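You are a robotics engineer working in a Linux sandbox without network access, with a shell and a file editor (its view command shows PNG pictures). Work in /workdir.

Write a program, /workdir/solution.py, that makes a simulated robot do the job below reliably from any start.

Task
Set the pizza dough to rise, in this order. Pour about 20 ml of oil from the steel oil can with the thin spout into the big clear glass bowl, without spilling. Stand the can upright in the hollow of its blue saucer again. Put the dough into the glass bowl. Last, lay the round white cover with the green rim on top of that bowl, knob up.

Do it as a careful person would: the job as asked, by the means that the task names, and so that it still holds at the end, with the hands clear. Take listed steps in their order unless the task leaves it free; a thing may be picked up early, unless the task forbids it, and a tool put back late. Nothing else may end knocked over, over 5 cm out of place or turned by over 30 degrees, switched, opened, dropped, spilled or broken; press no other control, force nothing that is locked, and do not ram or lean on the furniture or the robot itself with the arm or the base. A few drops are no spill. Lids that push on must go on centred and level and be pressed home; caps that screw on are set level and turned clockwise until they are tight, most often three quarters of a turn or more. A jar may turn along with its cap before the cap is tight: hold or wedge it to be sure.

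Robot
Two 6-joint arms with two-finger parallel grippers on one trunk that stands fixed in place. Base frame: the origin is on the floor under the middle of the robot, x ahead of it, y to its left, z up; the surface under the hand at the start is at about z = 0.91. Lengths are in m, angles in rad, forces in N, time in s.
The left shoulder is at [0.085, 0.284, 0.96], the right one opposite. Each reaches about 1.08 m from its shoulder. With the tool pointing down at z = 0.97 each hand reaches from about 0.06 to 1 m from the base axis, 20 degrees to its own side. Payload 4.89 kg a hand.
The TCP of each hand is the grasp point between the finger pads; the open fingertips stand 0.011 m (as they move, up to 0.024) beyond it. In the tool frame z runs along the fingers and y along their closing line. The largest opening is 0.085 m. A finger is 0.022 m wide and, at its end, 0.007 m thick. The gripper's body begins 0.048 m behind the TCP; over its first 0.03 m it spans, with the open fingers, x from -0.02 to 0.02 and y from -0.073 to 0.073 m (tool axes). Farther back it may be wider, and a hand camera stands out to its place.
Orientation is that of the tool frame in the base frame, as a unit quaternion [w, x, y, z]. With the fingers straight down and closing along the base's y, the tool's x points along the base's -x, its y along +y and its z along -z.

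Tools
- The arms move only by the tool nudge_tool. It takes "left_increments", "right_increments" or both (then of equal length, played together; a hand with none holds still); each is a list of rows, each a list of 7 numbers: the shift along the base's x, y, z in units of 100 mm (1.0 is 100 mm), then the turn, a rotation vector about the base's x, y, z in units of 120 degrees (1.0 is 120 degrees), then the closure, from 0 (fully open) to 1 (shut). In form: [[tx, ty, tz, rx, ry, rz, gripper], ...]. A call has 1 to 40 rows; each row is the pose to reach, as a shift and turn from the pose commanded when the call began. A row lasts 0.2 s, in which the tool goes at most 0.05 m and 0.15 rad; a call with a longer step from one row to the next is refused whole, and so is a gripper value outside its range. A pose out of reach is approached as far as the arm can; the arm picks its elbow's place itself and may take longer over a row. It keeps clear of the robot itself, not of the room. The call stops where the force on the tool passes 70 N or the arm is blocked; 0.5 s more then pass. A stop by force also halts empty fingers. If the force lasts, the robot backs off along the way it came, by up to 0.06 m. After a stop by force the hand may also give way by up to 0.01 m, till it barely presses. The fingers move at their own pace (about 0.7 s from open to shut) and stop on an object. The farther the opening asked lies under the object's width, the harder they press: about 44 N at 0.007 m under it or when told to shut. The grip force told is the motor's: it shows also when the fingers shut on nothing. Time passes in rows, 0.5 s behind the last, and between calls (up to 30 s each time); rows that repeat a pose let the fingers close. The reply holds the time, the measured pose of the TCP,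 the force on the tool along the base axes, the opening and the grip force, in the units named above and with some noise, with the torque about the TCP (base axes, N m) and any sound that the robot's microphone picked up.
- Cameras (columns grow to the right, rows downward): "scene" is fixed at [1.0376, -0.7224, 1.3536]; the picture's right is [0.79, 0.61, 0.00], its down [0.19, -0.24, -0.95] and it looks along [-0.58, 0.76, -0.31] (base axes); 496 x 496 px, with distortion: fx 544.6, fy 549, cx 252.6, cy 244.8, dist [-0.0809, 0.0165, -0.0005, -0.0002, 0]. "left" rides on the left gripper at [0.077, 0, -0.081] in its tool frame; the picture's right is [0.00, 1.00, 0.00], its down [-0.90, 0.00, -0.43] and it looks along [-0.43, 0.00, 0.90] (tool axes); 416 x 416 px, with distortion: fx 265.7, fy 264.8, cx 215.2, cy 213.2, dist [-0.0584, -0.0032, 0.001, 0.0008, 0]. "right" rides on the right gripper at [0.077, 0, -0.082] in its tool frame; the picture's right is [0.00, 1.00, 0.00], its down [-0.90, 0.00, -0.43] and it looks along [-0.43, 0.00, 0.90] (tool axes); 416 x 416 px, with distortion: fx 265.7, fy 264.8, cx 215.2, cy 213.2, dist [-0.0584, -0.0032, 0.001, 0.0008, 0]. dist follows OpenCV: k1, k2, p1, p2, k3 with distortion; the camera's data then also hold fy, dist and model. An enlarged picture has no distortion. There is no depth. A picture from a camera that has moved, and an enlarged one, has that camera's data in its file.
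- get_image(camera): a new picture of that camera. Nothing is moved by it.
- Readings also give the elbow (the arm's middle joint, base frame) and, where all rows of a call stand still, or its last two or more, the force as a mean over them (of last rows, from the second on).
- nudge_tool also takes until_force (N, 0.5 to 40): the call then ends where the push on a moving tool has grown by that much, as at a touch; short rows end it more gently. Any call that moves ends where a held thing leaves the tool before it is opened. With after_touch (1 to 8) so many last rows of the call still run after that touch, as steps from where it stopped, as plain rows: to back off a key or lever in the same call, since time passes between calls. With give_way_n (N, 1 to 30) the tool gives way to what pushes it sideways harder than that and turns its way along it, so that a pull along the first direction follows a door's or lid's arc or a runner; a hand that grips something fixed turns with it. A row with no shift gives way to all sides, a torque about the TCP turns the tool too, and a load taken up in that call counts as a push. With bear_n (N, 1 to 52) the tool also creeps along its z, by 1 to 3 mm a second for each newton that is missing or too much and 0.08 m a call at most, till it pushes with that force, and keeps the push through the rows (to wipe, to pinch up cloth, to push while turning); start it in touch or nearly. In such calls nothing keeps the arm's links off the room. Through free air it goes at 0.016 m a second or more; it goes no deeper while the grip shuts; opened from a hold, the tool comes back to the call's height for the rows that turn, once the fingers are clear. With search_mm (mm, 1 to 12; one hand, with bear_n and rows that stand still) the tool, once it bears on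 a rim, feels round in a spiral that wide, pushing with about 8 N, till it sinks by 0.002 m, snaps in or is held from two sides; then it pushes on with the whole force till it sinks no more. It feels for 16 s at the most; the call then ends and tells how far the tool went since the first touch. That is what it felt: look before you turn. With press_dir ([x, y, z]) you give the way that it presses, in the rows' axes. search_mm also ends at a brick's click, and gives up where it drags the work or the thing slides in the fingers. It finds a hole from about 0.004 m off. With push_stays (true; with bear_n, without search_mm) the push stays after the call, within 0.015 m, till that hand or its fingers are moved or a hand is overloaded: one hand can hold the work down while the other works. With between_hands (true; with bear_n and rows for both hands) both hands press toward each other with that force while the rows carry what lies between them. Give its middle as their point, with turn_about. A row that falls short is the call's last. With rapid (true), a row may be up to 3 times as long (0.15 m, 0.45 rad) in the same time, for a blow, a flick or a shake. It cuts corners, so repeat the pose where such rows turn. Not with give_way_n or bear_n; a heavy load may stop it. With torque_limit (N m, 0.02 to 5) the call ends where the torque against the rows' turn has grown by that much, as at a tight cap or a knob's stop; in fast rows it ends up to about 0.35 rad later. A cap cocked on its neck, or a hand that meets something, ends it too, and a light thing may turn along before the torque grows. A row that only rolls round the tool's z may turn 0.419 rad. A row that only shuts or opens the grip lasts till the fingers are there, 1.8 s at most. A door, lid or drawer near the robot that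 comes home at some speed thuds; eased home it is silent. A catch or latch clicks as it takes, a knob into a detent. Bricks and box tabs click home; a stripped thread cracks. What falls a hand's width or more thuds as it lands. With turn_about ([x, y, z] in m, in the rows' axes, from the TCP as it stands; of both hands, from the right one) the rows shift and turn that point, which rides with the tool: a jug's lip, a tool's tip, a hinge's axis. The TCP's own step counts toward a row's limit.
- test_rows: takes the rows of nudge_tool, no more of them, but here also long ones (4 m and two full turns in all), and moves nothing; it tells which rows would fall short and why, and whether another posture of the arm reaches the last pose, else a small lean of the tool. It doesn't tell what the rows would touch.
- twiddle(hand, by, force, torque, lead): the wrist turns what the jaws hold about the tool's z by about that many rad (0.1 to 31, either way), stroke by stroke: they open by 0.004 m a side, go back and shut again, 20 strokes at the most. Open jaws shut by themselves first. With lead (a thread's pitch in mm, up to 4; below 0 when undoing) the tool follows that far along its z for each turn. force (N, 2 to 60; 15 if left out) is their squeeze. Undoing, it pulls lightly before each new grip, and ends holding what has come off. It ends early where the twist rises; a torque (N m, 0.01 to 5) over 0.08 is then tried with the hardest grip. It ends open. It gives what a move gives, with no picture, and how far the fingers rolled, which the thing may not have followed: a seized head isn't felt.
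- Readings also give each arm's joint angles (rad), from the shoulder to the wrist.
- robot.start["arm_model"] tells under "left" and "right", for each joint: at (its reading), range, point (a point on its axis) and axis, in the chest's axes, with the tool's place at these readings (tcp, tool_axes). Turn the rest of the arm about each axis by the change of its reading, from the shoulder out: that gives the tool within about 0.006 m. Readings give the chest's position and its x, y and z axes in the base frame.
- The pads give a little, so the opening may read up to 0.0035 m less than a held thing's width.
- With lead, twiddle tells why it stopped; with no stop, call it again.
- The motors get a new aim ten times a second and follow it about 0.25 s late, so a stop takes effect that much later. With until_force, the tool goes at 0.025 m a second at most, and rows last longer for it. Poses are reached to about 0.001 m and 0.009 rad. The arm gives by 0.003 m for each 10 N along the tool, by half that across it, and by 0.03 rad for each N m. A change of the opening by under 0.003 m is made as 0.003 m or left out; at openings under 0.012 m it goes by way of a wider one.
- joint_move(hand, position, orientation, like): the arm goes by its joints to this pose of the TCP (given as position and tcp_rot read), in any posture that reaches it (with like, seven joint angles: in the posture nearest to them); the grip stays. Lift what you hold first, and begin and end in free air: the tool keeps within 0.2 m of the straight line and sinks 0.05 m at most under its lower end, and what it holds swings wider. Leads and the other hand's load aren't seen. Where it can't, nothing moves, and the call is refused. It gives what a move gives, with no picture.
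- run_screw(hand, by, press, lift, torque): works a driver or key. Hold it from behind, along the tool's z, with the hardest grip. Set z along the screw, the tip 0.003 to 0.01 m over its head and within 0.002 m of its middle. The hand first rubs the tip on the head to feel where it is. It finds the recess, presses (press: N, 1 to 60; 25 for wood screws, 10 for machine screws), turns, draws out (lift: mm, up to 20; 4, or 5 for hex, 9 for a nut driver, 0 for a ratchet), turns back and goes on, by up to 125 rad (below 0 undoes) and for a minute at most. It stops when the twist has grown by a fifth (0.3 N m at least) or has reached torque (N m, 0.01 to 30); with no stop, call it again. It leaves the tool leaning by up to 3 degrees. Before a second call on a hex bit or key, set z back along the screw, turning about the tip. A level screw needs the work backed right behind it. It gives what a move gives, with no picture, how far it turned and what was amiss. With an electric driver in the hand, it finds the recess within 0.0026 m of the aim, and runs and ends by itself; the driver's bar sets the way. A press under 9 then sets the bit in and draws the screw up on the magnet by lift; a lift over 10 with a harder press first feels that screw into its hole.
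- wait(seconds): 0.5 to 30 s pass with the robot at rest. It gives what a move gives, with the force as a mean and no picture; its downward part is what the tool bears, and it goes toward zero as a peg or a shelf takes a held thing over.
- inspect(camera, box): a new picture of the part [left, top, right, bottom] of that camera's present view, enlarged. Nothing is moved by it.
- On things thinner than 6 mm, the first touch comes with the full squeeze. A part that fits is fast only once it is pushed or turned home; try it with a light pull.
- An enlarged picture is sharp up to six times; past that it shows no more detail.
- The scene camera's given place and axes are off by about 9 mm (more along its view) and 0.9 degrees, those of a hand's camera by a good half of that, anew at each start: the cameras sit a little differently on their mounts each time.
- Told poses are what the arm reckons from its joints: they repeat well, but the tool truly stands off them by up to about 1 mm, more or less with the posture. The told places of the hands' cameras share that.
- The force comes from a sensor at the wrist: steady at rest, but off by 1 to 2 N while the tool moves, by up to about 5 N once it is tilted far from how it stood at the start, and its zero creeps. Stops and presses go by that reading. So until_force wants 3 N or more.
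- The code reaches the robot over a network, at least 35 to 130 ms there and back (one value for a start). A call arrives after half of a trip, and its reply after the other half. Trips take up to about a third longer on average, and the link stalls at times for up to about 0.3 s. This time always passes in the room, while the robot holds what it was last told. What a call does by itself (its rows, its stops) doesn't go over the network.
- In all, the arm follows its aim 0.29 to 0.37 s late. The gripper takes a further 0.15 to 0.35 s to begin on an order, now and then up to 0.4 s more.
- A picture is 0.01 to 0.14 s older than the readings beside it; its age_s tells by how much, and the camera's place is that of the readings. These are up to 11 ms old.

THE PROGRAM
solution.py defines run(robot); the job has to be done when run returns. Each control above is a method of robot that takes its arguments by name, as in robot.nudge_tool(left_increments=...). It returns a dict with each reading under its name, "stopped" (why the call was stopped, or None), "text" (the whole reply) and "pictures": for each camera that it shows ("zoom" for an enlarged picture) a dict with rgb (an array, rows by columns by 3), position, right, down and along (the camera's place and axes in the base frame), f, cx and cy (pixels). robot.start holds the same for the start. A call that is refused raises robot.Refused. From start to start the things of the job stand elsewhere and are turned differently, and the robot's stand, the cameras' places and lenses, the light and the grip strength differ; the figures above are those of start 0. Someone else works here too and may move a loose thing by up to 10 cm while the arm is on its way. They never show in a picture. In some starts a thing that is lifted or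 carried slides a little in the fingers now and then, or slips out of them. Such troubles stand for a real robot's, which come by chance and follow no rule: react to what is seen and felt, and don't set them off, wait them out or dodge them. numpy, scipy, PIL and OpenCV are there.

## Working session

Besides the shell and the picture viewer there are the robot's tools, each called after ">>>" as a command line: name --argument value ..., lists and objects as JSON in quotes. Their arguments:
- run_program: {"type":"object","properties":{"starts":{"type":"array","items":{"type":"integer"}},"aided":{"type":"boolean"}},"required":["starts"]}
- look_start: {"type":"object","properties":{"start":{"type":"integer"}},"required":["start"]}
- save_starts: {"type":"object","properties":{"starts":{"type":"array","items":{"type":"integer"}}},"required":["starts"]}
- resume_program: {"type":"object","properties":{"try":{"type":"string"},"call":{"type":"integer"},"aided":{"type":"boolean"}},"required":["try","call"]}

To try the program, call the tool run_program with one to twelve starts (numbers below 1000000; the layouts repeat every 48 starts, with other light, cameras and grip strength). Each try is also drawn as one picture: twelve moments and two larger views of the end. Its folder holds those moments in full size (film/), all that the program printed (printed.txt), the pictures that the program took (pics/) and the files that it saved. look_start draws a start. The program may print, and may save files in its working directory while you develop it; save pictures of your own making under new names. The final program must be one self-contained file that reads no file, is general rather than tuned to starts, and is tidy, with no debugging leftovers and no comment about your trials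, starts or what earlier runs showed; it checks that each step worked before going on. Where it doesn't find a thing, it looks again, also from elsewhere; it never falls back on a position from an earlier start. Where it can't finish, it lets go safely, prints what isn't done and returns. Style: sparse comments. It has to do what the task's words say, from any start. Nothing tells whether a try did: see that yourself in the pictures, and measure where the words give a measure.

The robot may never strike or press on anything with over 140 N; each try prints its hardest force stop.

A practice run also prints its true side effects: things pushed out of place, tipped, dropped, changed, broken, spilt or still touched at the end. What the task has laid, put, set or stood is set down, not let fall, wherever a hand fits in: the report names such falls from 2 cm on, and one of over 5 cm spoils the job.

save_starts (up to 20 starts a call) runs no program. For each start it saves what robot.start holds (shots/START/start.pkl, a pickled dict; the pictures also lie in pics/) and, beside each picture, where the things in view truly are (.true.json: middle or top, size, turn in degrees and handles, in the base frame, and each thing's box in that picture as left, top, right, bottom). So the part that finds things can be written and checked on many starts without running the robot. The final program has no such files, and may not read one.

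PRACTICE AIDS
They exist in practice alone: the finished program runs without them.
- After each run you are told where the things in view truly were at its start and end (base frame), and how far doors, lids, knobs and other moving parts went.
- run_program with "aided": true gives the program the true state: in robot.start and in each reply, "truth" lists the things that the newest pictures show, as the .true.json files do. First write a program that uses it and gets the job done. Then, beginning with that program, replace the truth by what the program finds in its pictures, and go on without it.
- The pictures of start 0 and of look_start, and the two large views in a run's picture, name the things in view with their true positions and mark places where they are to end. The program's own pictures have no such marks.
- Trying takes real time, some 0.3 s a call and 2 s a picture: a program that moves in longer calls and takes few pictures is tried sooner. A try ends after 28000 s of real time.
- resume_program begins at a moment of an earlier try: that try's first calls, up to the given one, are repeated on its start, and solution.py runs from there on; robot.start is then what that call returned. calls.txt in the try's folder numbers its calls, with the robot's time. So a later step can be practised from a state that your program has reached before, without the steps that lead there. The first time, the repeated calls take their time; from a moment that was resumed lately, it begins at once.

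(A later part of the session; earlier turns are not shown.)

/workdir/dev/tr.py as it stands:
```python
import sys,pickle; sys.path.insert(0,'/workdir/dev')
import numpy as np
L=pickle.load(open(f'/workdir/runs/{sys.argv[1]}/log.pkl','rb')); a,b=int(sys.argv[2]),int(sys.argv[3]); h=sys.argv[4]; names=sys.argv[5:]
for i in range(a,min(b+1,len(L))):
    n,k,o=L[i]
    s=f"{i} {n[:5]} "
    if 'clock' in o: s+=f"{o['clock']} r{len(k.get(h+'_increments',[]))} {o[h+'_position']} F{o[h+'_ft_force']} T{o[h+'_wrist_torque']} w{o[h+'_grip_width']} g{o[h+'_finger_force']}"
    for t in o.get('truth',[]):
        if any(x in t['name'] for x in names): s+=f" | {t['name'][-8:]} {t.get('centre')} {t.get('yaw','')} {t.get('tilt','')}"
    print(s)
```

View /workdir/dev/m.png

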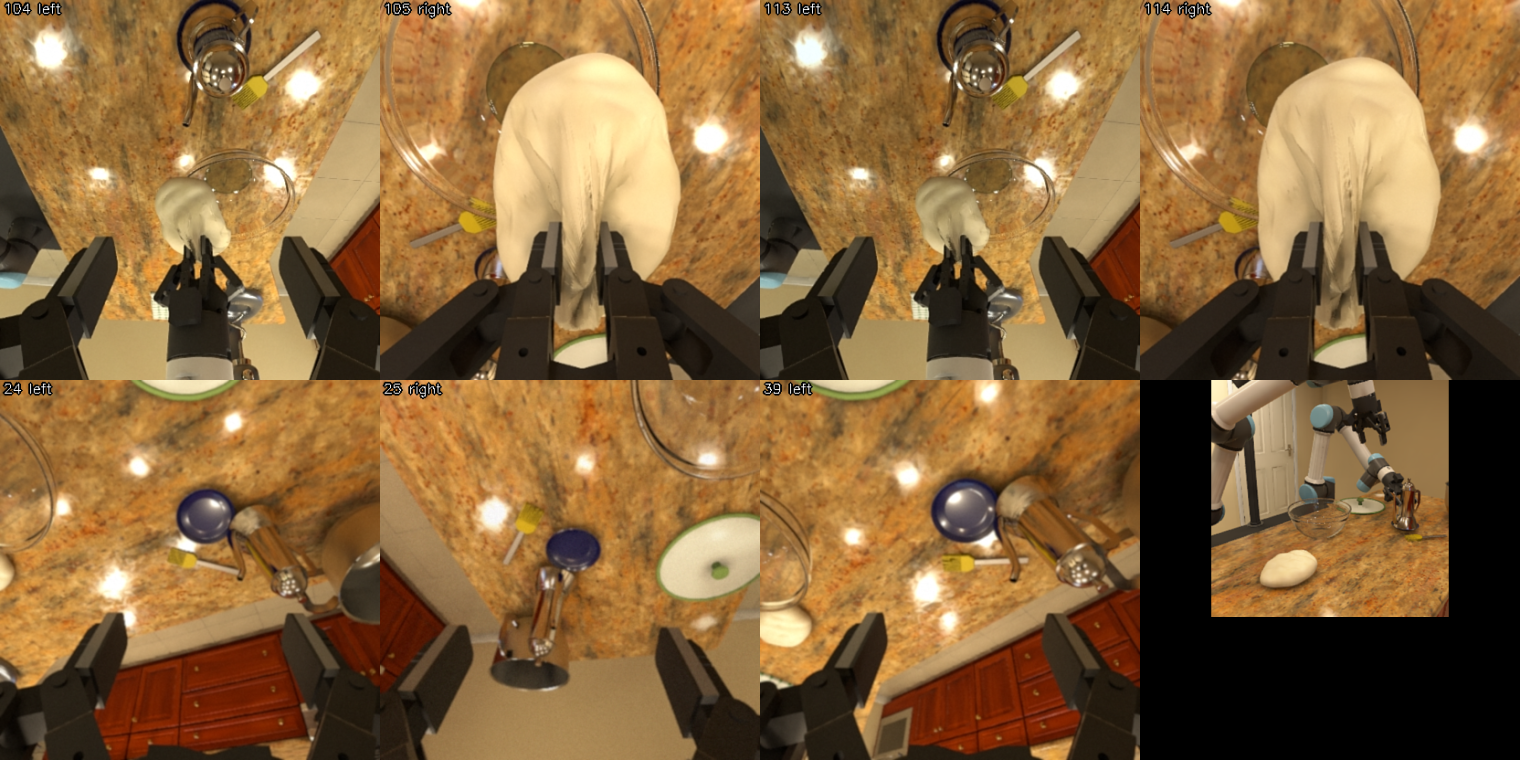

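```bash
cd /workdir; grep -A22 "cover 24" runs/015_start108/notes.txt | grep -v -E "SAUCER|dough|FAULT" | cut -c1-120;  python3 dev/tr.py 015_start108 180 226 left "bowl cover" | grep nudge | awk '{$11="";$12="";$13="";print}' | cut -c1-130
```

```text
197 250.5 (710) Trouble with the cover: the held thing left the tool
208 266.8 (752) find_round BOWL [0.735, -0.021, 0.91] 0.266
208 266.8 (755) find_round COVER [0.421, -0.057, 0.91] 0.075
208 266.8 (756) find_round COVER [0.484, 0.027, 1.02] 0.201
208 266.8 (757) find_round [0.441, 0.135, 0.91] 0.182
208 266.8 (757) find_round [0.485, 0.044, 0.925] 0.224
208 266.8 (758) find_round [0.488, 0.04, 0.94] 0.431
208 266.8 (759) find_round [0.487, 0.039, 0.955] 0.440
208 266.8 (760) find_round [0.488, 0.039, 0.97] 0.476
208 266.8 (760) find_round [0.49, 0.043, 0.985] 0.375
208 266.8 (761) find_round [0.491, 0.045, 1.0] 0.372
208 266.8 (762) find_round [0.493, 0.047, 1.015] 0.338
208 266.8 (763) find_round [0.495, 0.049, 1.03] 0.246
208 266.8 (768) loose [0.5002, 0.0364, 0.9643] yaw 3.5 tilt 24.9 0.741
210 286.7 (808) loose [0.5018, 0.0354, 0.9643] yaw 3.5 tilt 24.9 0.965
215 295.1 (828) loose [0.5021, 0.035, 1.0007] yaw 3.2 tilt 23.3 0.518
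218 298.8 (836) find_round BOWL [0.736, -0.021, 0.91] 0.281
219 298.8 (838) find_round BOWL [0.734, -0.021, 0.91] 0.322
220 298.8 (840) loose [0.4532, 0.0614, 1.0556] yaw 1.7 tilt 1.1 0.535
221 303.6 (851) STOP stopped in row 16 (left hand): the held thing left the tool; the commanded pose is now the
183 nudge 229.5 r16 [0.3226, 0.1867, 1.0097] F[-0.4, -1.8, 0.3]    w0.0848 g0.1 | wl cover [0.323, 0.188, 0.929] 83.0 0
185 nudge 231.1 r3 [0.3242, 0.1862, 0.9793] F[0.3, -1.6, 0.1]    w0.0848 g0.0 | wl cover [0.323, 0.188, 0.929] 83.0 0
186 nudge 233.4 r8 [0.3245, 0.1862, 0.9471] F[-0.1, -2.1, -0.3]    w0.0848 g0.1 | wl cover [0.323, 0.188, 0.929] 83.0 0
187 nudge 235.9 r2 [0.3245, 0.186, 0.9473] F[0.1, -2.6, 0.7]    w0.0384 g29.9 | wl cover [0.324, 0.188, 0.929] 83.0 0
188 nudge 237.8 r6 [0.3501, 0.186, 0.9848] F[0.2, -1.6, -1.8]    w0.0384 g29.9 | wl cover [0.35, 0.188, 0.966] 83.0 0
190 nudge 240.1 r5 [0.3499, 0.1863, 1.0959] F[-0.4, -1.4, -2.2]    w0.0384 g29.5 | wl cover [0.349, 0.188, 1.077] 83.0 0
191 nudge 242.9 r10 [0.4536, 0.0624, 1.0962] F[-0.2, -1.6, -2.0]    w0.0384 g29.3 | wl cover [0.453, 0.064, 1.078] 83.0 0
195 nudge 245.8 r5 [0.5068, 0.0321, 1.0964] F[-0.4, -1.1, -1.6]    w0.0384 g30.0 | wl cover [0.507, 0.034, 1.078] 64.0 0
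196 nudge 248.3 r6 [0.5069, 0.0322, 1.0965] F[-0.3, -1.1, 0.0]    w0.0852 g0.1 | wl cover [0.493, 0.038, 0.982] 65.0 25
197 nudge 250.5 r2 [0.5069, 0.0323, 1.0965] F[-0.2, -1.2, 0.1]    w0.0 g21.8 | wl cover [0.493, 0.038, 0.982] 65.0 25
198 nudge 252.5 r2 [0.5069, 0.0322, 1.0965] F[-0.5, -1.2, 0.1]    w0.0656 g0.1 | wl cover [0.493, 0.038, 0.982] 65.0 25
199 nudge 254.3 r5 [0.5068, 0.0321, 1.1466] F[-0.1, -1.1, 0.1]    w0.0656 g0.2 | wl cover [0.493, 0.038, 0.982] 65.0 25
200 nudge 255.6 r3 [0.5068, 0.0321, 1.1598] F[-0.3, -1.2, 0.1]    w0.0852 g0.1 | wl cover [0.493, 0.038, 0.982] 65.0 25
203 nudge 261.4 r24 [0.4798, 0.2593, 1.3001] F[-0.3, -0.4, 0.1]    w0.0852 g0.0 | wl cover [0.493, 0.038, 0.982] 65.0 25
206 nudge 266.8 r22 [0.64, 0.38, 1.3002] F[0.0, 0.0, -0.2]    w0.0852 g0.0 | wl cover [0.493, 0.038, 0.982] 65.0 25
209 nudge 286.7 r16 [0.4594, 0.0465, 1.0546] F[0.1, -0.6, 0.1]    w0.0852 g0.0 | wl cover [0.493, 0.038, 0.982] 65.0 25
211 nudge 288.4 r3 [0.4732, 0.0421, 1.0274] F[-0.3, -0.2, 0.4]    w0.0852 g0.0 | wl cover [0.493, 0.038, 0.982] 65.0 25
212 nudge 290.7 r8 [0.4869, 0.0394, 0.9979] F[0.2, -0.2, 0.1]    w0.0852 g0.0 | wl cover [0.493, 0.038, 0.982] 65.0 25
213 nudge 293.4 r2 [0.4868, 0.0394, 0.998] F[-1.7, -0.5, 2.1]    w0.0384 g29.2 | wl cover [0.493, 0.039, 0.983] 65.0 25
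214 nudge 295.1 r5 [0.4865, 0.039, 1.0357] F[-0.1, -0.6, -2.1]    w0.0384 g29.7 | wl cover [0.493, 0.038, 1.02] 65.0 25
216 nudge 297.2 r4 [0.5011, 0.0351, 1.0959] F[0.0, -1.8, -1.6]    w0.0384 g29.2 | wl cover [0.501, 0.036, 1.079] 64.0 1
217 nudge 298.8 r4 [0.4526, 0.0625, 1.0954] F[-0.5, -2.1, -1.6]    w0.0384 g29.8 | wl cover [0.452, 0.063, 1.079] 63.0 1
221 nudge 303.6 r25 [0.6335, 0.0075, 1.0969] F[-0.5, -1.4, 0.2]    w0.0 g23.4 | wl cover [0.507, 0.032, 0.989] 20.0 25
222 nudge 305.6 r2 [0.6334, 0.0076, 1.0969] F[-0.8, -1.4, 0.2]    w0.0648 g0.1 | wl cover [0.504, 0.032, 0.985] 20.0 26
223 nudge 307.4 r5 [0.6332, 0.0079, 1.147] F[-0.4, -0.9, 0.0]    w0.0648 g0.1 | wl cover [0.504, 0.032, 0.985] 20.0 26
224 nudge 308.7 r3 [0.6331, 0.0078, 1.1601] F[-0.1, -1.2, -0.9]    w0.0848 g0.0 | wl cover [0.504, 0.032, 0.985] 20.0 26
```

```bash
cd /workdir; ls; ls dev; wc -l dev/p?.py; cat dev/build.sh; cat dev/p1.py
```

```text
dev
dev_bak1
dev_bak2
pics
runs
shots
solution.py
start0
B.pkl
D.pkl
P.pkl
SA.pkl
a.py
base.py
build.sh
cache.py
cases.pkl
e1.py
e10.py
e2.py
e3.py
e4.py
e5.py
e6.py
e7.py
e8.py
e9.py
ed.py
ev1.py
ev2.py
fault.py
g1.py
g2.py
hook.py
ld.py
m.png
m2.png
mkc.py
mkp.py
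mkreplay.py
mont.py
ortho.py
p1.py
p2.py
p3.py
p4.py
pp.py
ppold.py
tab.py
tr.py
   194 dev/p1.py
   282 dev/p2.py
   132 dev/p3.py
   501 dev/p4.py
  1109 dev/pp.py
  2218 total
#!/bin/bash
cd /workdir
cat dev/p1.py dev/p2.py dev/p3.py dev/p4.py > dev/pp.py
if [ "$1" = final ]; then grep -v '# DEV$' dev/pp.py > solution.py; else cat dev/pp.py dev/hook.py $2 > solution.py; fi
python3 -c "import ast;ast.parse(open('solution.py').read())"; date
"""Oil the glass bowl, put the can back, put the dough in and lay the cover on."""
import itertools

import cv2
import numpy as np
from scipy.optimize import least_squares
from scipy.spatial.transform import Rotation

X, Y, Z = np.eye(3)
DEG = np.pi / 180
DOWN = np.diag([-1.0, 1.0, -1.0])
HANDS = ("left", "right")
ARM_BASE = {"left": np.array([0.06, 0.42, 0.96]), "right": np.array([0.06, -0.42, 0.96])}
OPEN = 0.085

TABLE = 0.91
COUNTER = ((0.6, 0.05), (0.44, 0.7))  # middle and half size of the area searched
RIM_Z, RIM_R = TABLE + 0.11, 0.125
BOWL_FLOOR = TABLE + 0.008
COVER_R, KNOB_H, COVER_SEAT = 0.14, 0.039, RIM_Z
SAUCER_R, SAUCER_FLOOR = 0.0595, TABLE + 0.004
OIL_ML, ENOUGH_ML, PUDDLE_DEPTH = 20.0, 16.0, 0.0032

# The can's frame: origin under its middle, x toward the spout, z up. Rows are x, z and radius.
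BODY = np.array([[0, 58, 31.2], [0, 165, 28.2]]) / 1000
SPOUT = np.array([[57, 38, 8.5], [60.5, 55, 8], [62, 75, 7.7], [64, 100, 6.8], [65.5, 125, 5.8],
                  [68, 143, 5.2], [72, 153, 4.8], [80, 163, 4.2]]) / 1000
HANDLE = (np.array([[-33, 160], [-52, 161], [-62, 158], [-69, 148], [-73, 103], [-60, 70],
                    [-52, 61], [-36, 57]]) / 1000,
          np.array([[-33, 148], [-50, 150], [-58, 143], [-60, 103], [-48, 73], [-36, 68]]) / 1000)


def turn(vector):
    return Rotation.from_rotvec(vector).as_matrix()


def unit(v):
    return v / np.maximum(np.linalg.norm(v, axis=-1, keepdims=True), 1e-9)


def heading(angle):
    return np.array([np.cos(angle), np.sin(angle), 0.0])


def azimuth(v):
    return np.arctan2(v[1], v[0])


def at(point, z):
    return np.array([point[0], point[1], z])


def apart(a, b):
    return float(np.hypot(a[0] - b[0], a[1] - b[1]))


def levelled(axes):
    """The nearest axes whose z points up."""
    hinge = np.cross(axes[:, 2], Z)
    return turn(unit(hinge) * np.arctan2(np.linalg.norm(hinge), axes[2, 2])) @ axes


def circle(radius, z, count=48):
    return np.array([radius * heading(angle) + z * Z for angle in np.arange(count) * 2 * np.pi / count])


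def blur(image, sigma):
    return cv2.GaussianBlur(image.astype(np.float32), (0, 0), sigma)


def disc(radius):
    return cv2.getStructuringElement(cv2.MORPH_ELLIPSE, (2 * radius + 1,) * 2)


def sample(image, uv):
    uv = np.clip(uv, -50, 5000).astype(np.float32)
    return cv2.remap(image, uv[..., 0], uv[..., 1], cv2.INTER_LINEAR)


def grid(middle, half, z, step):
    hx, hy = np.round(np.broadcast_to(half, 2) / step).astype(int)
    x, y = np.mgrid[-hx:hx + 1, -hy:hy + 1] * step
    return np.stack([x + middle[0], y + middle[1], np.full_like(x, z)], -1)


# ---------------------------------------------------------------- cameras

class View:
    """A picture, its camera's corrected pose and the part that none of the convex screens hides."""

    def __init__(self, camera, picture, mount=np.zeros(6), screens=()):
        self.camera, self.screens = camera, screens
        self.rgb = np.asarray(picture["rgb"], np.float32)
        self.focal = np.array([picture["f"], picture.get("fy", picture["f"])])
        self.middle = np.array([picture["cx"], picture["cy"]])
        self.dist = np.asarray(picture.get("dist", np.zeros(5)), float)
        self.told_eye = np.asarray(picture["position"], float)
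        self.told_axes = np.stack([picture[k] for k in ("right", "down", "along")], 1)
        self.correct(mount)

    def pose(self, mount):
        return self.told_eye + self.told_axes @ mount[:3], self.told_axes @ turn(mount[3:])

    def correct(self, mount):
        self.eye, self.axes = self.pose(mount)
        free = np.ones(self.rgb.shape[:2], np.uint8)
        for corners in self.screens:
            cv2.fillConvexPoly(free, cv2.convexHull(self.project(corners).astype(np.int32)), 0)
        free[:2] = free[-2:] = free[:, :2] = free[:, -2:] = 0
        self.free = free.astype(np.float32)

    def project(self, points):
        p = (points - self.eye) @ self.axes
        depth = np.maximum(p[..., 2], 1e-3)
        x, y = p[..., 0] / depth, p[..., 1] / depth
        k1, k2, p1, p2, k3 = self.dist
        r2 = np.minimum(x * x + y * y, 2.0)
        gain = 1 + r2 * (k1 + r2 * (k2 + r2 * k3)) + 2 * np.clip(p1 * y + p2 * x, -0.1, 0.1)
        return np.stack([x * gain + p2 * r2, y * gain + p1 * r2], -1) * self.focal + self.middle

    def flat(self, points):
        """The colours seen at these points, and which of the points are in sight."""
        uv = self.project(points)
        i, j = np.array(uv.shape[:2]) // 2
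        spacing = np.linalg.norm(uv[i + 1, j + 1] - uv[i, j]) / 1.41
        return sample(blur(self.rgb, np.clip(spacing / 2.5, 0.4, 1.5)), uv), sample(self.free, uv) > 0.99

    def pixel(self, point):
        """The size of a pixel at this point."""
        return max((point - self.eye) @ self.axes[:, 2], 0.02) / self.focal[0]


def finger_boxes(position, axes, opening):
    boxes = []
    for side in (-1, 1):
        inner = opening / 2 - 0.004
        tip = 0.017 + 0.013 * (1 - opening / 0.085) ** 0.5 if opening < 0.085 else 0.017
        pad = itertools.product((-0.016, 0.016), (inner, inner + 0.018), (tip, -0.03))
        link = itertools.product((-0.022, 0.022), (inner - 0.004, 0.077), (-0.025, -0.05))
        boxes.append(np.array([*pad, *link]) * [1, side, 1])
    boxes.append(np.array([*itertools.product((-0.021, 0.021), (-0.07, 0.07), (-0.056, -0.07))]))
    return [position + box @ axes.T for box in boxes]


def texture_matches(views, reach):
    """Pairs of rays, in their cameras' axes, that meet the same speck of the counter."""
    points = grid(COUNTER[0], (0.38, 0.7), TABLE, 0.002)
    half, flats, matches = 12, [], []
    for view in views:
        rgb, seen = view.flat(points)
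        grey = np.log(rgb.sum(-1) + 30)
        seen &= unit(view.eye - points)[..., 2] > 0.62
        flats.append((np.clip(blur(grey, 0.8) - blur(grey, 4), -0.15, 0.15),
                      cv2.erode(seen.astype(np.uint8), np.ones((2 * half + 5,) * 2, np.uint8))))
    wide = half + reach
    for a, b in itertools.combinations(range(len(views)), 2):
        (one, seen_a), (two, seen_b) = flats[a], flats[b]
        pairs = []
        for i, j in np.argwhere((seen_a & seen_b)[wide:-wide:14, wide:-wide:14]) * 14 + wide:
            patch = one[i - half:i + half + 1, j - half:j + half + 1]
            score = cv2.matchTemplate(two[i - wide:i + wide + 1, j - wide:j + wide + 1], patch,
                                      cv2.TM_CCOEFF_NORMED)
            u, v = np.unravel_index(score.argmax(), score.shape)
            if score[u, v] > 0.6 and 0 < u < 2 * reach and 0 < v < 2 * reach:
                shift = [k - reach + (s[2] - s[0]) / (4 * s[1] - 2 * s[0] - 2 * s[2] + 1e-9)
                         for k, s in ((u, score[u - 1:u + 2, v]), (v, score[u, v - 1:v + 2]))]
                pairs.append((points[i, j], points[i, j] + 0.002 * at(shift, 0)))
        if len(pairs) > 5:
            matches.append([(views[k], (p - views[k].eye) @ views[k].axes)
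                            for k, p in zip((a, b), np.array(pairs).swapaxes(0, 1))])
    return matches


def calibrate(views):
    """How each hand camera truly sits: the mounts that make all views of the counter agree."""
    def on_table(view, rays, mounts):
        eye, axes = view.pose(mounts.reshape(2, 6)[HANDS.index(view.camera)])
        rays = rays @ axes.T
        return (eye + rays * (TABLE - eye[2]) / rays[:, 2:])[:, :2]

    def misfit(mounts, matches):
        gaps = [(on_table(*a, mounts) - on_table(*b, mounts)).ravel() for a, b in matches]
        return np.concatenate(gaps + [mounts * np.tile([0.1] * 3 + [0.05] * 3, 2)])

    mounts = np.zeros(12)
    for reach, scales in ((17, (0.01, 0.003, 0.001)), (3, (0.0005,))):
        matches = texture_matches(views, reach)
        for scale in scales:
            mounts = least_squares(misfit, mounts, loss="cauchy", f_scale=scale, x_scale=0.005,
                                   args=(matches,)).x
        for view in views:
            view.correct(mounts.reshape(2, 6)[HANDS.index(view.camera)])
    agreeing = np.sum(np.abs(misfit(mounts, matches)) < 0.001) // 2
    return dict(zip(HANDS, mounts.reshape(2, 6))), agreeing
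```

```bash
cd /workdir; cat dev/p2.py
```

```text
# ---------------------------------------------------------------- finding things

def edge_field(rgb, sigma=1.0):
    """Edges as complex numbers: twice their normal's angle, and a strength under 1."""
    smooth = blur(np.sqrt(rgb + 4), sigma)
    g0, g1 = np.gradient(smooth, axis=(0, 1))
    field = ((g0 + 1j * g1) ** 2).sum(-1)
    size = np.abs(field)
    return field / (size + blur(np.sqrt(size), 8 * sigma) ** 2 + 0.002)


def greenness(rgb):
    r, g, b = np.moveaxis(np.log(rgb + 8), -1, 0)
    return np.clip((g - r + 0.35 * (g - b) - 0.02) / 0.2, 0, 1) * np.clip((g - r + 0.22) / 0.12, 0, 1)


def darkness(rgb, step):
    red = np.log(rgb[..., 0] + 8)
    return np.clip((cv2.medianBlur((red * 40).astype(np.uint8), 2 * int(0.1 / step) + 1) / 40 - red) / 0.9, 0, 1)


def ring(step, *bands):
    """A kernel of rings, each given as radius, width and weight."""
    n = int((max(band[0] for band in bands) + 0.006) / step)
    x, y = np.mgrid[-n:n + 1, -n:n + 1] * step
    profiles = [(np.exp(-0.5 * ((np.hypot(x, y) - r) / width) ** 2), weight) for r, width, weight in bands]
    return sum(weight * p / p.sum() for p, weight in profiles), np.exp(2j * np.arctan2(y, x))


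def correlate(image, kernel):
    return cv2.filter2D(image.astype(np.float32), -1, kernel.astype(np.float32),
                        borderType=cv2.BORDER_CONSTANT)


def edge_ring(rgb, seen, radius, step):
    kernel, radial = ring(step, (radius, 0.002, 1))
    field = edge_field(rgb, 0.7) * seen
    return correlate(field.real, kernel * radial.real) + correlate(field.imag, kernel * radial.imag)


def dark_ring(rgb, seen, radius, step):
    return correlate(darkness(rgb, step) * seen, ring(step, (radius, 0.002, 1), (radius + 0.007, 0.002, -1))[0])


def green_ring(rgb, seen, radius, step):
    return correlate(greenness(rgb) * seen, ring(step, (radius, 0.0025, 1), (radius - 0.015, 0.0025, -1))[0])


def green_spot(rgb, seen, radius, step):
    return correlate(greenness(rgb) * seen, ring(step, (radius, 0.002, 1), (radius + 0.008, 0.002, -1))[0])


# Round things as level rings: height over the thing's foot, radius and look.
BOWL = ((0.108, 0.1235, edge_ring), (0.088, 0.1188, edge_ring))
SAUCER = ((0.019, 0.056, dark_ring),)
COVER = ((0.005, 0.135, green_ring), (0.035, 0.013, green_spot))


def find_round(views, rings, near=None, reach=0.14, z=TABLE):
    """The foot of the round thing that the views bear out best, and its score."""
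    step = 0.002 if near is None or reach > 0.01 else 0.001
    points = grid(*COUNTER, z, step) if near is None else grid(near, reach + 0.16, z, step)
    total = weight = 0
    for view, (height, radius, evidence) in itertools.product(views, rings):
        rgb, seen = view.flat(points + height * Z)
        seen &= unit(view.eye - points - height * Z)[..., 2] > 0.4
        if seen.any():
            rgb[~cv2.dilate(seen.astype(np.uint8), disc(1)).astype(bool)] = np.median(rgb[seen], 0)
            seen = cv2.erode(seen.astype(np.uint8), disc(2))
            total = total + evidence(rgb, seen, radius, step)
            weight = weight + correlate(seen, ring(step, (radius, 0.002, 1))[0])
    score = np.zeros(points.shape[:2]) + total / (weight + 0.15 * len(views) * len(rings))
    if near is not None:
        score[np.linalg.norm(points - at(near, z), axis=-1) > reach] = -1
    i, j = np.unravel_index(score.argmax(), score.shape)
    if step > 0.001:
        return find_round(views, rings, points[i, j], 0.006, z)
    return points[i, j], float(score[i, j])


def find_dough(views, near=None, avoid=(), z=TABLE + 0.025):
    """The dough's middle and the heading of its length; None if it isn't seen."""
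    step = 0.002
    points = grid(*COUNTER, z, step) if near is None else grid(near, 0.26, z, step)
    votes, looks = np.zeros((2, *points.shape[:2]))
    for view in views:
        rgb, seen = view.flat(points)
        seen &= unit(view.eye - points)[..., 2] > 0.5
        if seen.sum() < 500:
            continue
        r, g, b = np.moveaxis(np.log(blur(rgb, 1) + 8), -1, 0)
        low, high = np.percentile((b - r)[seen], (20, 95))
        pale = b - r > low + np.clip(0.6 * (high - low), 0.22, 0.32)
        lit = r + g + b > np.percentile((r + g + b)[seen], 30) - 0.7
        votes += pale & lit & seen & (rgb[..., 2] < 235) & (greenness(rgb) < 0.9)
        looks += seen
    pale = votes > 0.55 * looks
    counter = np.pad(((looks > 0) & ~pale)[2:-2, 2:-2], 2)
    for middle, radius in avoid:
        pale &= np.linalg.norm(points - at(middle, z), axis=-1) > radius
    count, labels = cv2.connectedComponents(
        cv2.morphologyEx(cv2.medianBlur(pale.astype(np.uint8), 5), cv2.MORPH_OPEN, disc(13)))
    blobs = [labels == k for k in range(1, count) if 0.007 < np.sum(labels == k) * step ** 2 < 0.03]

    def doubt(blob):
        if near is not None:
            return apart(points[blob].mean(0), near)
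        around = cv2.dilate(blob.astype(np.uint8), disc(8)) > cv2.erode(blob.astype(np.uint8), disc(4), borderValue=0)
        return abs(blob.sum() * step ** 2 / 0.018 - 1) - 2 * counter[around].mean()

    if not blobs:
        return None
    inside = points[min(blobs, key=doubt)]
    return inside.mean(0), azimuth(np.linalg.eigh(np.cov(inside[:, :2].T))[1][:, 1])


def resample(line, count):
    run = np.r_[0, np.cumsum(np.linalg.norm(np.diff(line[:, :2], axis=0), axis=1))]
    return np.stack([np.interp(np.linspace(0, run[-1], count), run, column) for column in line.T], 1)


def can_outline(eye):
    """Points and tangents of the can's edges as seen from eye, all in the can's frame."""
    curves = []

    def tube(line):
        middle = line[:, :1] * X + line[:, 1:2] * Z
        across = np.cross(unit(np.gradient(middle, axis=0)), eye - middle)
        gap = np.maximum((across ** 2).sum(1, keepdims=True) - line[:, 2:] ** 2, 1e-4)
        curves.extend(middle + side * line[:, 2:] * across / np.sqrt(gap) for side in (-1, 1))

    def arc(middle, u, v, radius, span, count):
        angle = np.linspace(-span, span, count)[:, None]
        curves.append(middle + radius * (np.cos(angle) * u + np.sin(angle) * v))

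    tube(resample(SPOUT, 24))
    tube(resample(BODY, 20))
    for line in HANDLE:
        curves.append(resample(line, 24) @ [X, Z])
    front = unit(at(eye, 0))
    side = np.cross(Z, front)
    arc(0.169 * Z, front, side, 0.030, 1.7, 18)
    arc(0.051 * Z, front, side, 0.039, 1.5, 14)
    arc(0.012 * Z, front, side, 0.050, 1.5, 14)
    arc(0.173 * Z, unit(np.cross(eye - 0.173 * Z, side)), side, 0.027, 1.3, 14)
    points = np.concatenate(curves)
    tangents = unit(np.concatenate([np.gradient(curve, axis=0) for curve in curves]))
    sight = points + unit(eye - points) * np.linspace(0.01, 0.2, 20)[:, None, None]
    hidden = (np.hypot(sight[..., 0], sight[..., 1]) < 0.027) & (sight[..., 2] < 0.195)
    return points, tangents, ~hidden.any(0)


class Fit:
    """Searches for the pose of a thing that scores best in some views."""

    def __init__(self, views):
        self.views = views
        self.sharp = self.fields = [self.evidence(view) for view in views]

    def soften(self, foot, width):
        self.fields = [blur(field, max(0.6, width / view.pixel(foot + self.middle)))
                       for view, field in zip(self.views, self.sharp)]

    def best(self, poses, shifts):
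        scores = np.array([self.score(foot + shifts, axes) for foot, axes in poses])
        i, j = np.unravel_index(scores.argmax(), scores.shape)
        return poses[i][0] + shifts[j], poses[i][1], float(scores[i, j])

    def loose(self, foot, axes, pivot, reach=24):
        """The foot, axes and score of the thing, which may have slid down and swung about pivot."""
        self.soften(foot, 0.002)
        angles = np.arange(-reach, reach + 1, 4) * DEG
        turned = [axes @ turn(a * self.swings[0]) @ turn(b * self.swings[1]) for a in angles for b in angles]
        slides = np.array([*itertools.product([0], range(-9, 10, 3), range(-36, 7, 3))]) / 1000 @ axes.T
        foot, axes, _ = self.best([(pivot + pose @ axes.T @ (foot - pivot), pose) for pose in turned], slides)
        cube = np.array([*itertools.product((0, -1, 1, -2, 2), repeat=3)])
        for width, step, swing in ((0.0015, 0.002, 2), (0.001, 0.001, 1.2), (0.0006, 0.0006, 0.6)):
            self.soften(foot, width)
            for axis in 2 * self.swings:
                turned = [axes @ turn(k * swing * DEG * axis) for k in (0, -1, 1, -2, 2)]
                poses = [(foot + (axes - pose) @ self.middle, pose) for pose in turned]
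                foot, axes, score = self.best(poses, cube * step)
        return foot, axes, score


class CanFit(Fit):
    """Scores by how well the can's outline lies on the pictures' edges."""
    middle, swings, least, hangs_safely = 0.1 * Z, (X, Z, Y), 0.13, 0.17
    hull = np.r_[circle(0.054, 0), circle(0.036, 0.21)]

    def evidence(self, view):
        edges = edge_field(view.rgb) * view.free
        return np.stack([edges.real, edges.imag], -1)

    def score(self, feet, axes):
        total = 0
        for view, field in zip(self.views, self.fields):
            points, tangents, seen = can_outline((view.eye - feet.mean(0)) @ axes)
            points, tangents = points[seen] @ axes.T + feet[:, None], tangents[seen] @ axes.T
            uv = view.project(points)
            along = unit(view.project(points + 0.001 * tangents) - uv)
            normal = (along[..., 0] - 1j * along[..., 1]) ** 2
            found = sample(field, uv)
            total = total + (found[..., 0] * normal.real + found[..., 1] * normal.imag).sum(1) / len(seen)
        return total / len(self.views)

    def standing(self, foot, yaw=0.0, yaw_reach=np.pi, far=False):
        """The foot, axes and score of the upright can near this foot, or up to 0.12 m from it."""
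        axes = turn(yaw * Z)
        stages = (0.003, 0.12, 0.005, 15), (0.0015, 0.012, 0.002, 4), (0.0006, 0.0024, 0.0006, 1)
        for width, reach, step, swing in stages[0 if far else 1:]:
            self.soften(foot, width)
            span = yaw_reach if swing > 1 else 5 * DEG
            poses = [(foot, turn(change * Z) @ axes) for change in np.arange(-span, span + 1e-6, swing * DEG)]
            foot, axes, score = self.best(poses, grid((0, 0), reach, 0, step).reshape(-1, 3))
        return foot, axes, score


class CoverFit(Fit):
    """Scores by the green on the cover's rim and knob, less the green right beside them."""
    middle, swings, least, hangs_safely = 0.02 * Z, (X, Y), 0.25, 0.05
    hull = np.r_[circle(COVER_R + 0.004, -0.006), circle(COVER_R + 0.004, 0.016)]
    rings = ((0.1325, 0.005, 0.4), (0.1375, 0.005, 0.4), (0.123, 0.008, -0.2), (0.148, 0.005, -0.2),
             (0.018, 0.038, 0.15), (0.018, 0.027, 0.15), (0.024, 0.032, -0.15))
    points = np.concatenate([circle(radius, height) for radius, height, _ in rings])
    weights = np.repeat([weight for _, _, weight in rings], 48) / 48

    def evidence(self, view):
        return greenness(view.rgb) * (view.rgb[..., 1] > 45)

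    def score(self, feet, axes):
        points = self.points @ axes.T + feet[:, None]
        return np.mean([sample(field, view.project(points)) @ self.weights
                        for view, field in zip(self.views, self.fields)], 0)


def find_cover(views):
    """The cover's foot and axes, be it level on the counter or the bowl, or aslant; None if it isn't seen."""
    def best(rings, heights):
        return max((find_round(views, rings, z=z) for z in heights), key=lambda found: found[1])

    foot, score = best(COVER, (TABLE, COVER_SEAT))
    if score > 0.42:
        return foot, np.eye(3)
    foot = best(COVER[1:], TABLE + np.arange(0, 0.13, 0.015))[0] + 0.015 * Z
    views = [view for view in views if view.flat(grid(foot, 0.1, foot[2], 0.02))[1].mean() > 0.5]
    if not views:
        return None
    foot, axes, score = CoverFit(views).loose(foot, np.eye(3), foot + 0.035 * Z, reach=52)
    return (foot, axes) if score > 0.4 else None


def find_things(views):
    (bowl, bowl_score), (saucer, saucer_score) = find_round(views, BOWL), find_round(views, SAUCER)
    cover = find_cover(views)
    found = {"bowl": bowl if bowl_score > 0.17 else None, "saucer": saucer if saucer_score > 0.15 else None,
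             "cover": cover, "dough": find_dough(views, avoid=[(cover[0], COVER_R + 0.01)] if cover else [])}
    return {name: thing for name, thing in found.items() if thing is not None}


def yellowed_area(old, new, floor):
    """How many cells of the floor have lost more blue light than shade or white glare would explain."""
    (r0, g0, b0), (r, g, b) = np.moveaxis(old, -1, 0), np.moveaxis(new, -1, 0)
    shade = np.clip((r - g + 5) / np.maximum(r0 - g0 + 5, 5), 0.3, 2)
    loss = blur(np.log((np.maximum(g - shade * (g0 - b0), 0) + 4) / (b + 4)), 0.8)
    loss -= np.median(loss[~floor])
    clear = cv2.erode((np.maximum(b0, b) < 150).astype(np.uint8), disc(1))
    loss = np.where(clear, loss, blur(loss * clear, 4) / (blur(clear, 4) + 1e-6)) * floor
    if np.sum(loss > 0.16) < 30:
        return 0.0
    wet = (loss > max(0.16, 0.47 * np.median(loss[loss > 0.16]))).astype(np.uint8)
    return float(cv2.morphologyEx(cv2.morphologyEx(wet, cv2.MORPH_OPEN, disc(3)), cv2.MORPH_CLOSE, disc(4)).sum())


def puddle_gain(before, now, bowl):
    """Millilitres added to the bowl's floor, where oil spreads to an even depth."""
    points = grid(bowl, 0.075, BOWL_FLOOR, 0.001)
    floor = np.linalg.norm(points - at(bowl, BOWL_FLOOR), axis=-1) < 0.066
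    old, new = (blur(view.flat(points)[0], 0.8) for view in (before, now))
    return (yellowed_area(old, new, floor) - yellowed_area(new, old, floor)) * PUDDLE_DEPTH
```

```bash
cd /workdir; cat dev/p3.py; cat dev/hook.py; cat dev/fault.py
```

```text
# ---------------------------------------------------------------- arms

class Failed(Exception):
    """A step didn't work."""


def posture(hand, position, axes):
    """The shoulder's outward swing, the arm's stretch and the wrist's roll that a pose takes."""
    side = 1 if hand == "left" else -1
    wrist = position - 0.242 * axes[:, 2] - ARM_BASE[hand]
    swing = azimuth(wrist) + side * np.arcsin(0.127 / max(np.hypot(*wrist[:2]), 0.127))
    normal = heading(swing + np.pi / 2)
    link = unit(np.cross(axes[:, 2], normal))
    stretch = np.linalg.norm(wrist - normal * (wrist @ normal) - 0.1 * link)
    return side * swing, stretch, np.arctan2(link @ axes[:, 1], -link @ axes[:, 0])


def strain(hand, position, axes):
    """Above 0 where a pose is out of easy reach, or swings the shoulder out against the counter."""
    swing, stretch, roll = posture(hand, position, axes)
    return max(0.0, swing - 0.27, 5 * (stretch - 0.78), 5 * (0.2 - stretch), abs(roll) - 2.85)


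def glide(hand, start, end, step, swing):
    """Rows from one pose to the next, the way round that spares the wrist's stop."""
    vector = Rotation.from_matrix(end[1] @ start[1].T).as_rotvec()

    def poses(twist, shares):
        return [(start[0] + (end[0] - start[0]) * t, turn(vector * t) @ start[1] @ turn(twist * t * Z))
                for t in shares]
    rolls = [posture(hand, *pose)[2] for pose in poses(0, np.linspace(0, 1, 5))]
    twist = rolls[-1] - np.unwrap(rolls)[-1]
    angle = np.linalg.norm(vector + twist * start[1][:, 2])
    count = int(max(np.linalg.norm(end[0] - start[0]) / step, angle / swing)) + 1
    return poses(twist, np.arange(1, count + 1) / count)


class Arms:
    """Moves along paths of poses, grips, and takes corrected pictures."""

    def __init__(self, robot):
        self.robot, self.state = robot, robot.start
        self.aim = {hand: self.measured(hand) for hand in HANDS}
        self.opening_asked = dict.fromkeys(HANDS, OPEN)
        self.working = None  # the hand that has to reach its aims; the other only watches
        self.mounts = {hand: np.zeros(6) for hand in HANDS}
        self.cameras = {hand: View(hand, robot.start["pictures"][hand]) for hand in HANDS}  # in the tools' frames
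        for hand, camera in self.cameras.items():
            position, axes = self.aim[hand]
            camera.eye, camera.axes = (camera.eye - position) @ axes, axes.T @ camera.axes

    def measured(self, hand):
        w, x, y, z = self.state[hand + "_tcp_rot"]
        return np.array(self.state[hand + "_position"]), Rotation.from_quat([x, y, z, w]).as_matrix()

    def opening(self, hand):
        return self.state[hand + "_grip_width"]

    def lift_force(self, hand):
        return self.state.get(hand + "_mean force", self.state[hand + "_ft_force"])[2]

    def view(self, hand, picture, screens=()):
        fingers = finger_boxes(*self.measured(hand), self.opening(hand))
        return View(hand, picture, self.mounts[hand], [*fingers, *screens])

    def look(self, hand, screens=()):
        return self.view(hand, self.robot.get_image(camera=hand)["pictures"][hand], screens)

    def zoom(self, hand, point, radius, screens=()):
        """An enlarged picture of the space round point."""
        camera, (position, axes) = self.cameras[hand], self.measured(hand)
        point, size = (point - position) @ axes, camera.rgb.shape[0]
        half = np.clip(radius / camera.pixel(point), size / 12, size / 2)
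        u, v = np.clip(camera.project(point), half, size - half)
        box = [int(u - half), int(v - half), int(u + half), int(v + half)]
        return self.view(hand, self.robot.inspect(camera=hand, box=box)["pictures"]["zoom"], screens)

    def row(self, hand, position, axes):
        start, start_axes = self.aim[hand]
        vector = Rotation.from_matrix(axes @ start_axes.T).as_rotvec()
        return np.r_[(position - start) * 10, vector / (120 * DEG), 1 - self.opening_asked[hand] / OPEN].tolist()

    def move(self, left=(), right=(), step=0.04, swing=0.14, rest=1, touch=None):
        """Follows the paths. With touch it ends at that force, and tells whether it did."""
        poses = {hand: [pose for start, end in zip([self.aim[hand], *path], path)
                        for pose in glide(hand, start, end, step, swing)]
                 for hand, path in zip(HANDS, (left, right)) if path}
        count = max(map(len, poses.values())) + rest
        for first in range(0, count, 40):
            parts = {hand: (path + count * path[-1:])[first:min(first + 40, count)] for hand, path in poses.items()}
            order = {hand + "_increments": [self.row(hand, *pose) for pose in part] for hand, part in parts.items()}
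            self.state = self.robot.nudge_tool(**order, **({"until_force": touch} if touch else {}))
            stopped = self.state["stopped"]
            short = [hand for hand, part in parts.items() if stopped or self.off_aim(hand, *part[-1])]
            for hand, part in parts.items():
                self.aim[hand] = self.measured(hand) if hand in short else part[-1]
            if stopped and touch and "as was asked" in stopped:
                return True
            if stopped or self.working in short:
                raise Failed(stopped or f"the {self.working} hand fell short of its aim")
        return False

    def off_aim(self, hand, position, axes):
        reached, reached_axes = self.measured(hand)
        give = 0.012 + 0.0005 * np.linalg.norm(self.state[hand + "_ft_force"])
        return (np.linalg.norm(reached - position) > give
                or Rotation.from_matrix(axes @ reached_axes.T).magnitude() > 0.1)

    def shift(self, hand, vector, **how):
        position, axes = self.aim[hand]
        return self.move(**{hand: [(position + vector, axes)]}, **how)

    def grip(self, hand, opening):
        self.opening_asked[hand] = opening
        self.shift(hand, 0 * Z)
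        return self.opening(hand)

    def viewpoint(self, hand, target, bearing, offset, height):
        """A pose within easy reach that shows the target, from as near that bearing as may be."""
        camera = self.cameras[hand]
        poses = []
        for change in sorted(np.arange(-75, 76, 15) * DEG, key=abs):
            for distance in (offset, offset + 0.08):
                out = heading(bearing + change)
                tilt = np.arctan2(distance, height) + 8 * DEG  # keeps the target clear of the fingers
                along, down = -np.sin(tilt) * out - np.cos(tilt) * Z, -np.cos(tilt) * out + np.sin(tilt) * Z
                axes = np.stack([np.cross(down, along), down, along], 1) @ camera.axes.T
                axes = Rotation.from_matrix(axes).as_matrix()
                poses.append((target + distance * out + height * Z - axes @ camera.eye, axes))
        return min(poses, key=lambda pose: strain(hand, *pose))


# ---- development logging
import pickle as _pk, time as _t, traceback as _tb
_run = run
_notes = []
def _fmt(x):
    if isinstance(x, np.ndarray):
        if x.shape == (3, 3): return 'yaw %.1f tilt %.1f' % (azimuth(x[:, 0]) / DEG, np.arccos(min(1, x[2, 2])) / DEG)
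        return str(np.round(x, 4).tolist())
    if isinstance(x, (tuple, list)): return ' '.join(map(_fmt, x))
    if isinstance(x, (float, np.floating)): return '%.3f' % x
    return str(x)[:200]
class _Rec:
    def __init__(s, robot):
        s.r = robot; s.log = [('start', {}, robot.start)]; s.start = robot.start; s.Refused = robot.Refused; s.clock = 0; s.truth = {}; s.t0 = _t.time()
    def __getattr__(s, n):
        f = getattr(s.r, n)
        def g(**k):
            o = f(**k); s.log.append((n, k, o)); s.clock = o.get('clock', s.clock)
            if o['stopped']: _note('STOP', o['stopped'][:90])
            for _l in o['text'].split('\n'):
                if 'sound' in _l or 'heard' in _l or 'out of reach' in _l or 'short by' in _l: _note('TEXT', _l)
            for t in o.get('truth', []):
                if t['name'] in ('oil can lid', 'round bowl cover', 'glass mixing bowl', 'blue saucer', 'pizza dough'):
                    s.truth[t['name']] = t
            return o
        return g
_rec = None; _depth = [0]
def _note(*a):
    _notes.append('%d %.1f (%d) ' % (len(_rec.log) - 1, _rec.clock, _t.time() - _rec.t0) + ' '.join(map(_fmt, a)))
def _wrap(f, name):
    def g(*a, **k):
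        _depth[0] += 1
        try: r = f(*a, **k)
        finally: _depth[0] -= 1
        if not _depth[0]:
            tag = [n for n in ('BOWL', 'SAUCER', 'COVER') if len(a) > 1 and a[1] is globals()[n]]
            _note(name, *tag, r)
        return r
    return g
for _n in ('find_round', 'find_dough', 'cover_pose'):
    if _n in globals(): globals()[_n] = _wrap(globals()[_n], _n)
CanFit.standing = _wrap(CanFit.standing, 'standing'); Fit.loose = _wrap(Fit.loose, 'loose')
_print = print
def print(*a):
    _note(*a)
    if not str(a[0]).isupper(): _print(*a)
def run(robot):
    global _rec
    _rec = _Rec(robot)
    try: _run(_rec)
    except Exception: _print(_tb.format_exc()[-700:])
    finally:
        _note('END'); _pk.dump(_rec.log, open('log.pkl', 'wb')); open('notes.txt', 'w').write('\n'.join(_notes) + '\n')

_SC = {(0.59,0.028):'belief1', (0.738,-0.003):'belief2', (0.478,-0.001):'putback', (0.421,-0.069):'drop1', (0.734,-0.023):'drop2', (0.606,0.022):'drop3', (0.429,-0.004):'dropcan', (0.547,0.03):'drop4'}
_st = {'done': set()}
def _once(sc, key):
    if _st['sc'] in sc.split() and key not in _st['done']:
        _st['done'].add(key); _note('FAULT', key); _print('fault', key); return True
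def _pre(cls, name, f):
    g = getattr(cls, name)
    def h(self, *a, **k):
        f(self, *a, **k); return g(self, *a, **k)
    setattr(cls, name, h)
def _init(self, robot):
    b = [t for t in robot.start['truth'] if t['name'] == 'glass mixing bowl'][0]['centre']
    _st['sc'] = _SC[min(_SC, key=lambda k: apart(k, b))]; _st['job'] = self
_pre(Job, '__init__', _init)
def _oil(s):
    if _once('belief1', 'beliefs'):
        s.saucer = s.saucer + [0.05, 0.06, 0]; s.bowl = s.bowl + [-0.07, -0.04, 0]; s.dough = s.dough[0] + [0.06, 0.05, 0], s.dough[1] + 0.4
    if _once('belief2', 'beliefs'):
        s.saucer = s.saucer + [-0.09, 0.03, 0]; s.bowl = s.bowl + [0.0, -0.09, 0]; s.dough = s.dough[0] + [-0.02, -0.09, 0], s.dough[1]
_pre(Job, 'oil_bowl', _oil)
def _dough(s):
    if _once('belief2', 'bowl at dough'): s.bowl = s.bowl + [-0.08, 0.03, 0]
    if _once('belief1', 'bowl at dough'): s.bowl = s.bowl + [0.05, -0.08, 0]
_pre(Job, 'place_dough', _dough)
def _cover(s):
    if _once('belief2', 'bowl at cover'): s.bowl = s.bowl + [-0.06, -0.06, 0]
    if _once('belief1', 'bowl at cover'): s.bowl = s.bowl + [-0.08, 0.05, 0]
_pre(Job, 'place_cover', _cover)
def _sd(s, *a):
    if s.thing == 'can' and _once('putback', 'can'): raise Failed('test')
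_pre(Job, 'set_down', _sd)
def _sb(s):
    if _once('putback', 'dough'): raise Failed('test')
_pre(Job, 'see_bowl', _sb)
def _stl(s, *a):
    if s.thing == 'cover' and _once('putback', 'cover'): raise Failed('test')
_pre(Job, 'still_there', _stl)
_pg = puddle_gain
def puddle_gain(*a):
    g = _pg(*a)
    return -9 if g > 7 and _once('drop2', 'pour cut') else g
def _nudge(rec, **k):
    f = _Rec.__getattr__(rec, 'nudge_tool'); j = _st.get('job'); h = j and j.arms.working
    if h and j.home and h + '_increments' in k:
        rows = k[h + '_increments']
        for i, r in enumerate(rows):
            p = j.arms.aim[h][0] + np.array(r[:3]) / 10; d = apart(p, j.bowl)
            if (j.thing == 'dough' and (p[2] > 1.0 and _once('drop1', 'dough low') or p[2] > 1.13 and _once('drop2', 'dough high') or d < 0.24 and _once('drop3', 'dough near'))
                or j.thing == 'cover' and (d < 0.2 and _once('drop1', 'cover 20') or d < 0.16 and _once('drop3', 'cover 16') or d < 0.24 and _once('drop2', 'cover 24') or d < 0.09 and _once('drop4', 'cover 9'))
                or j.thing == 'can' and p[2] > 1.12 and _once('dropcan', 'can')):
                f(**{h + '_increments': rows[:i + 1]}); f(**{h + '_increments': [[0] * 7] * 6})
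                o = f(**{h + '_increments': [[0] * 6 + [1]] * 2}); o['stopped'] = 'the held thing left the tool'; return o
    return f(**k)
_Rec.nudge_tool = _nudge
```

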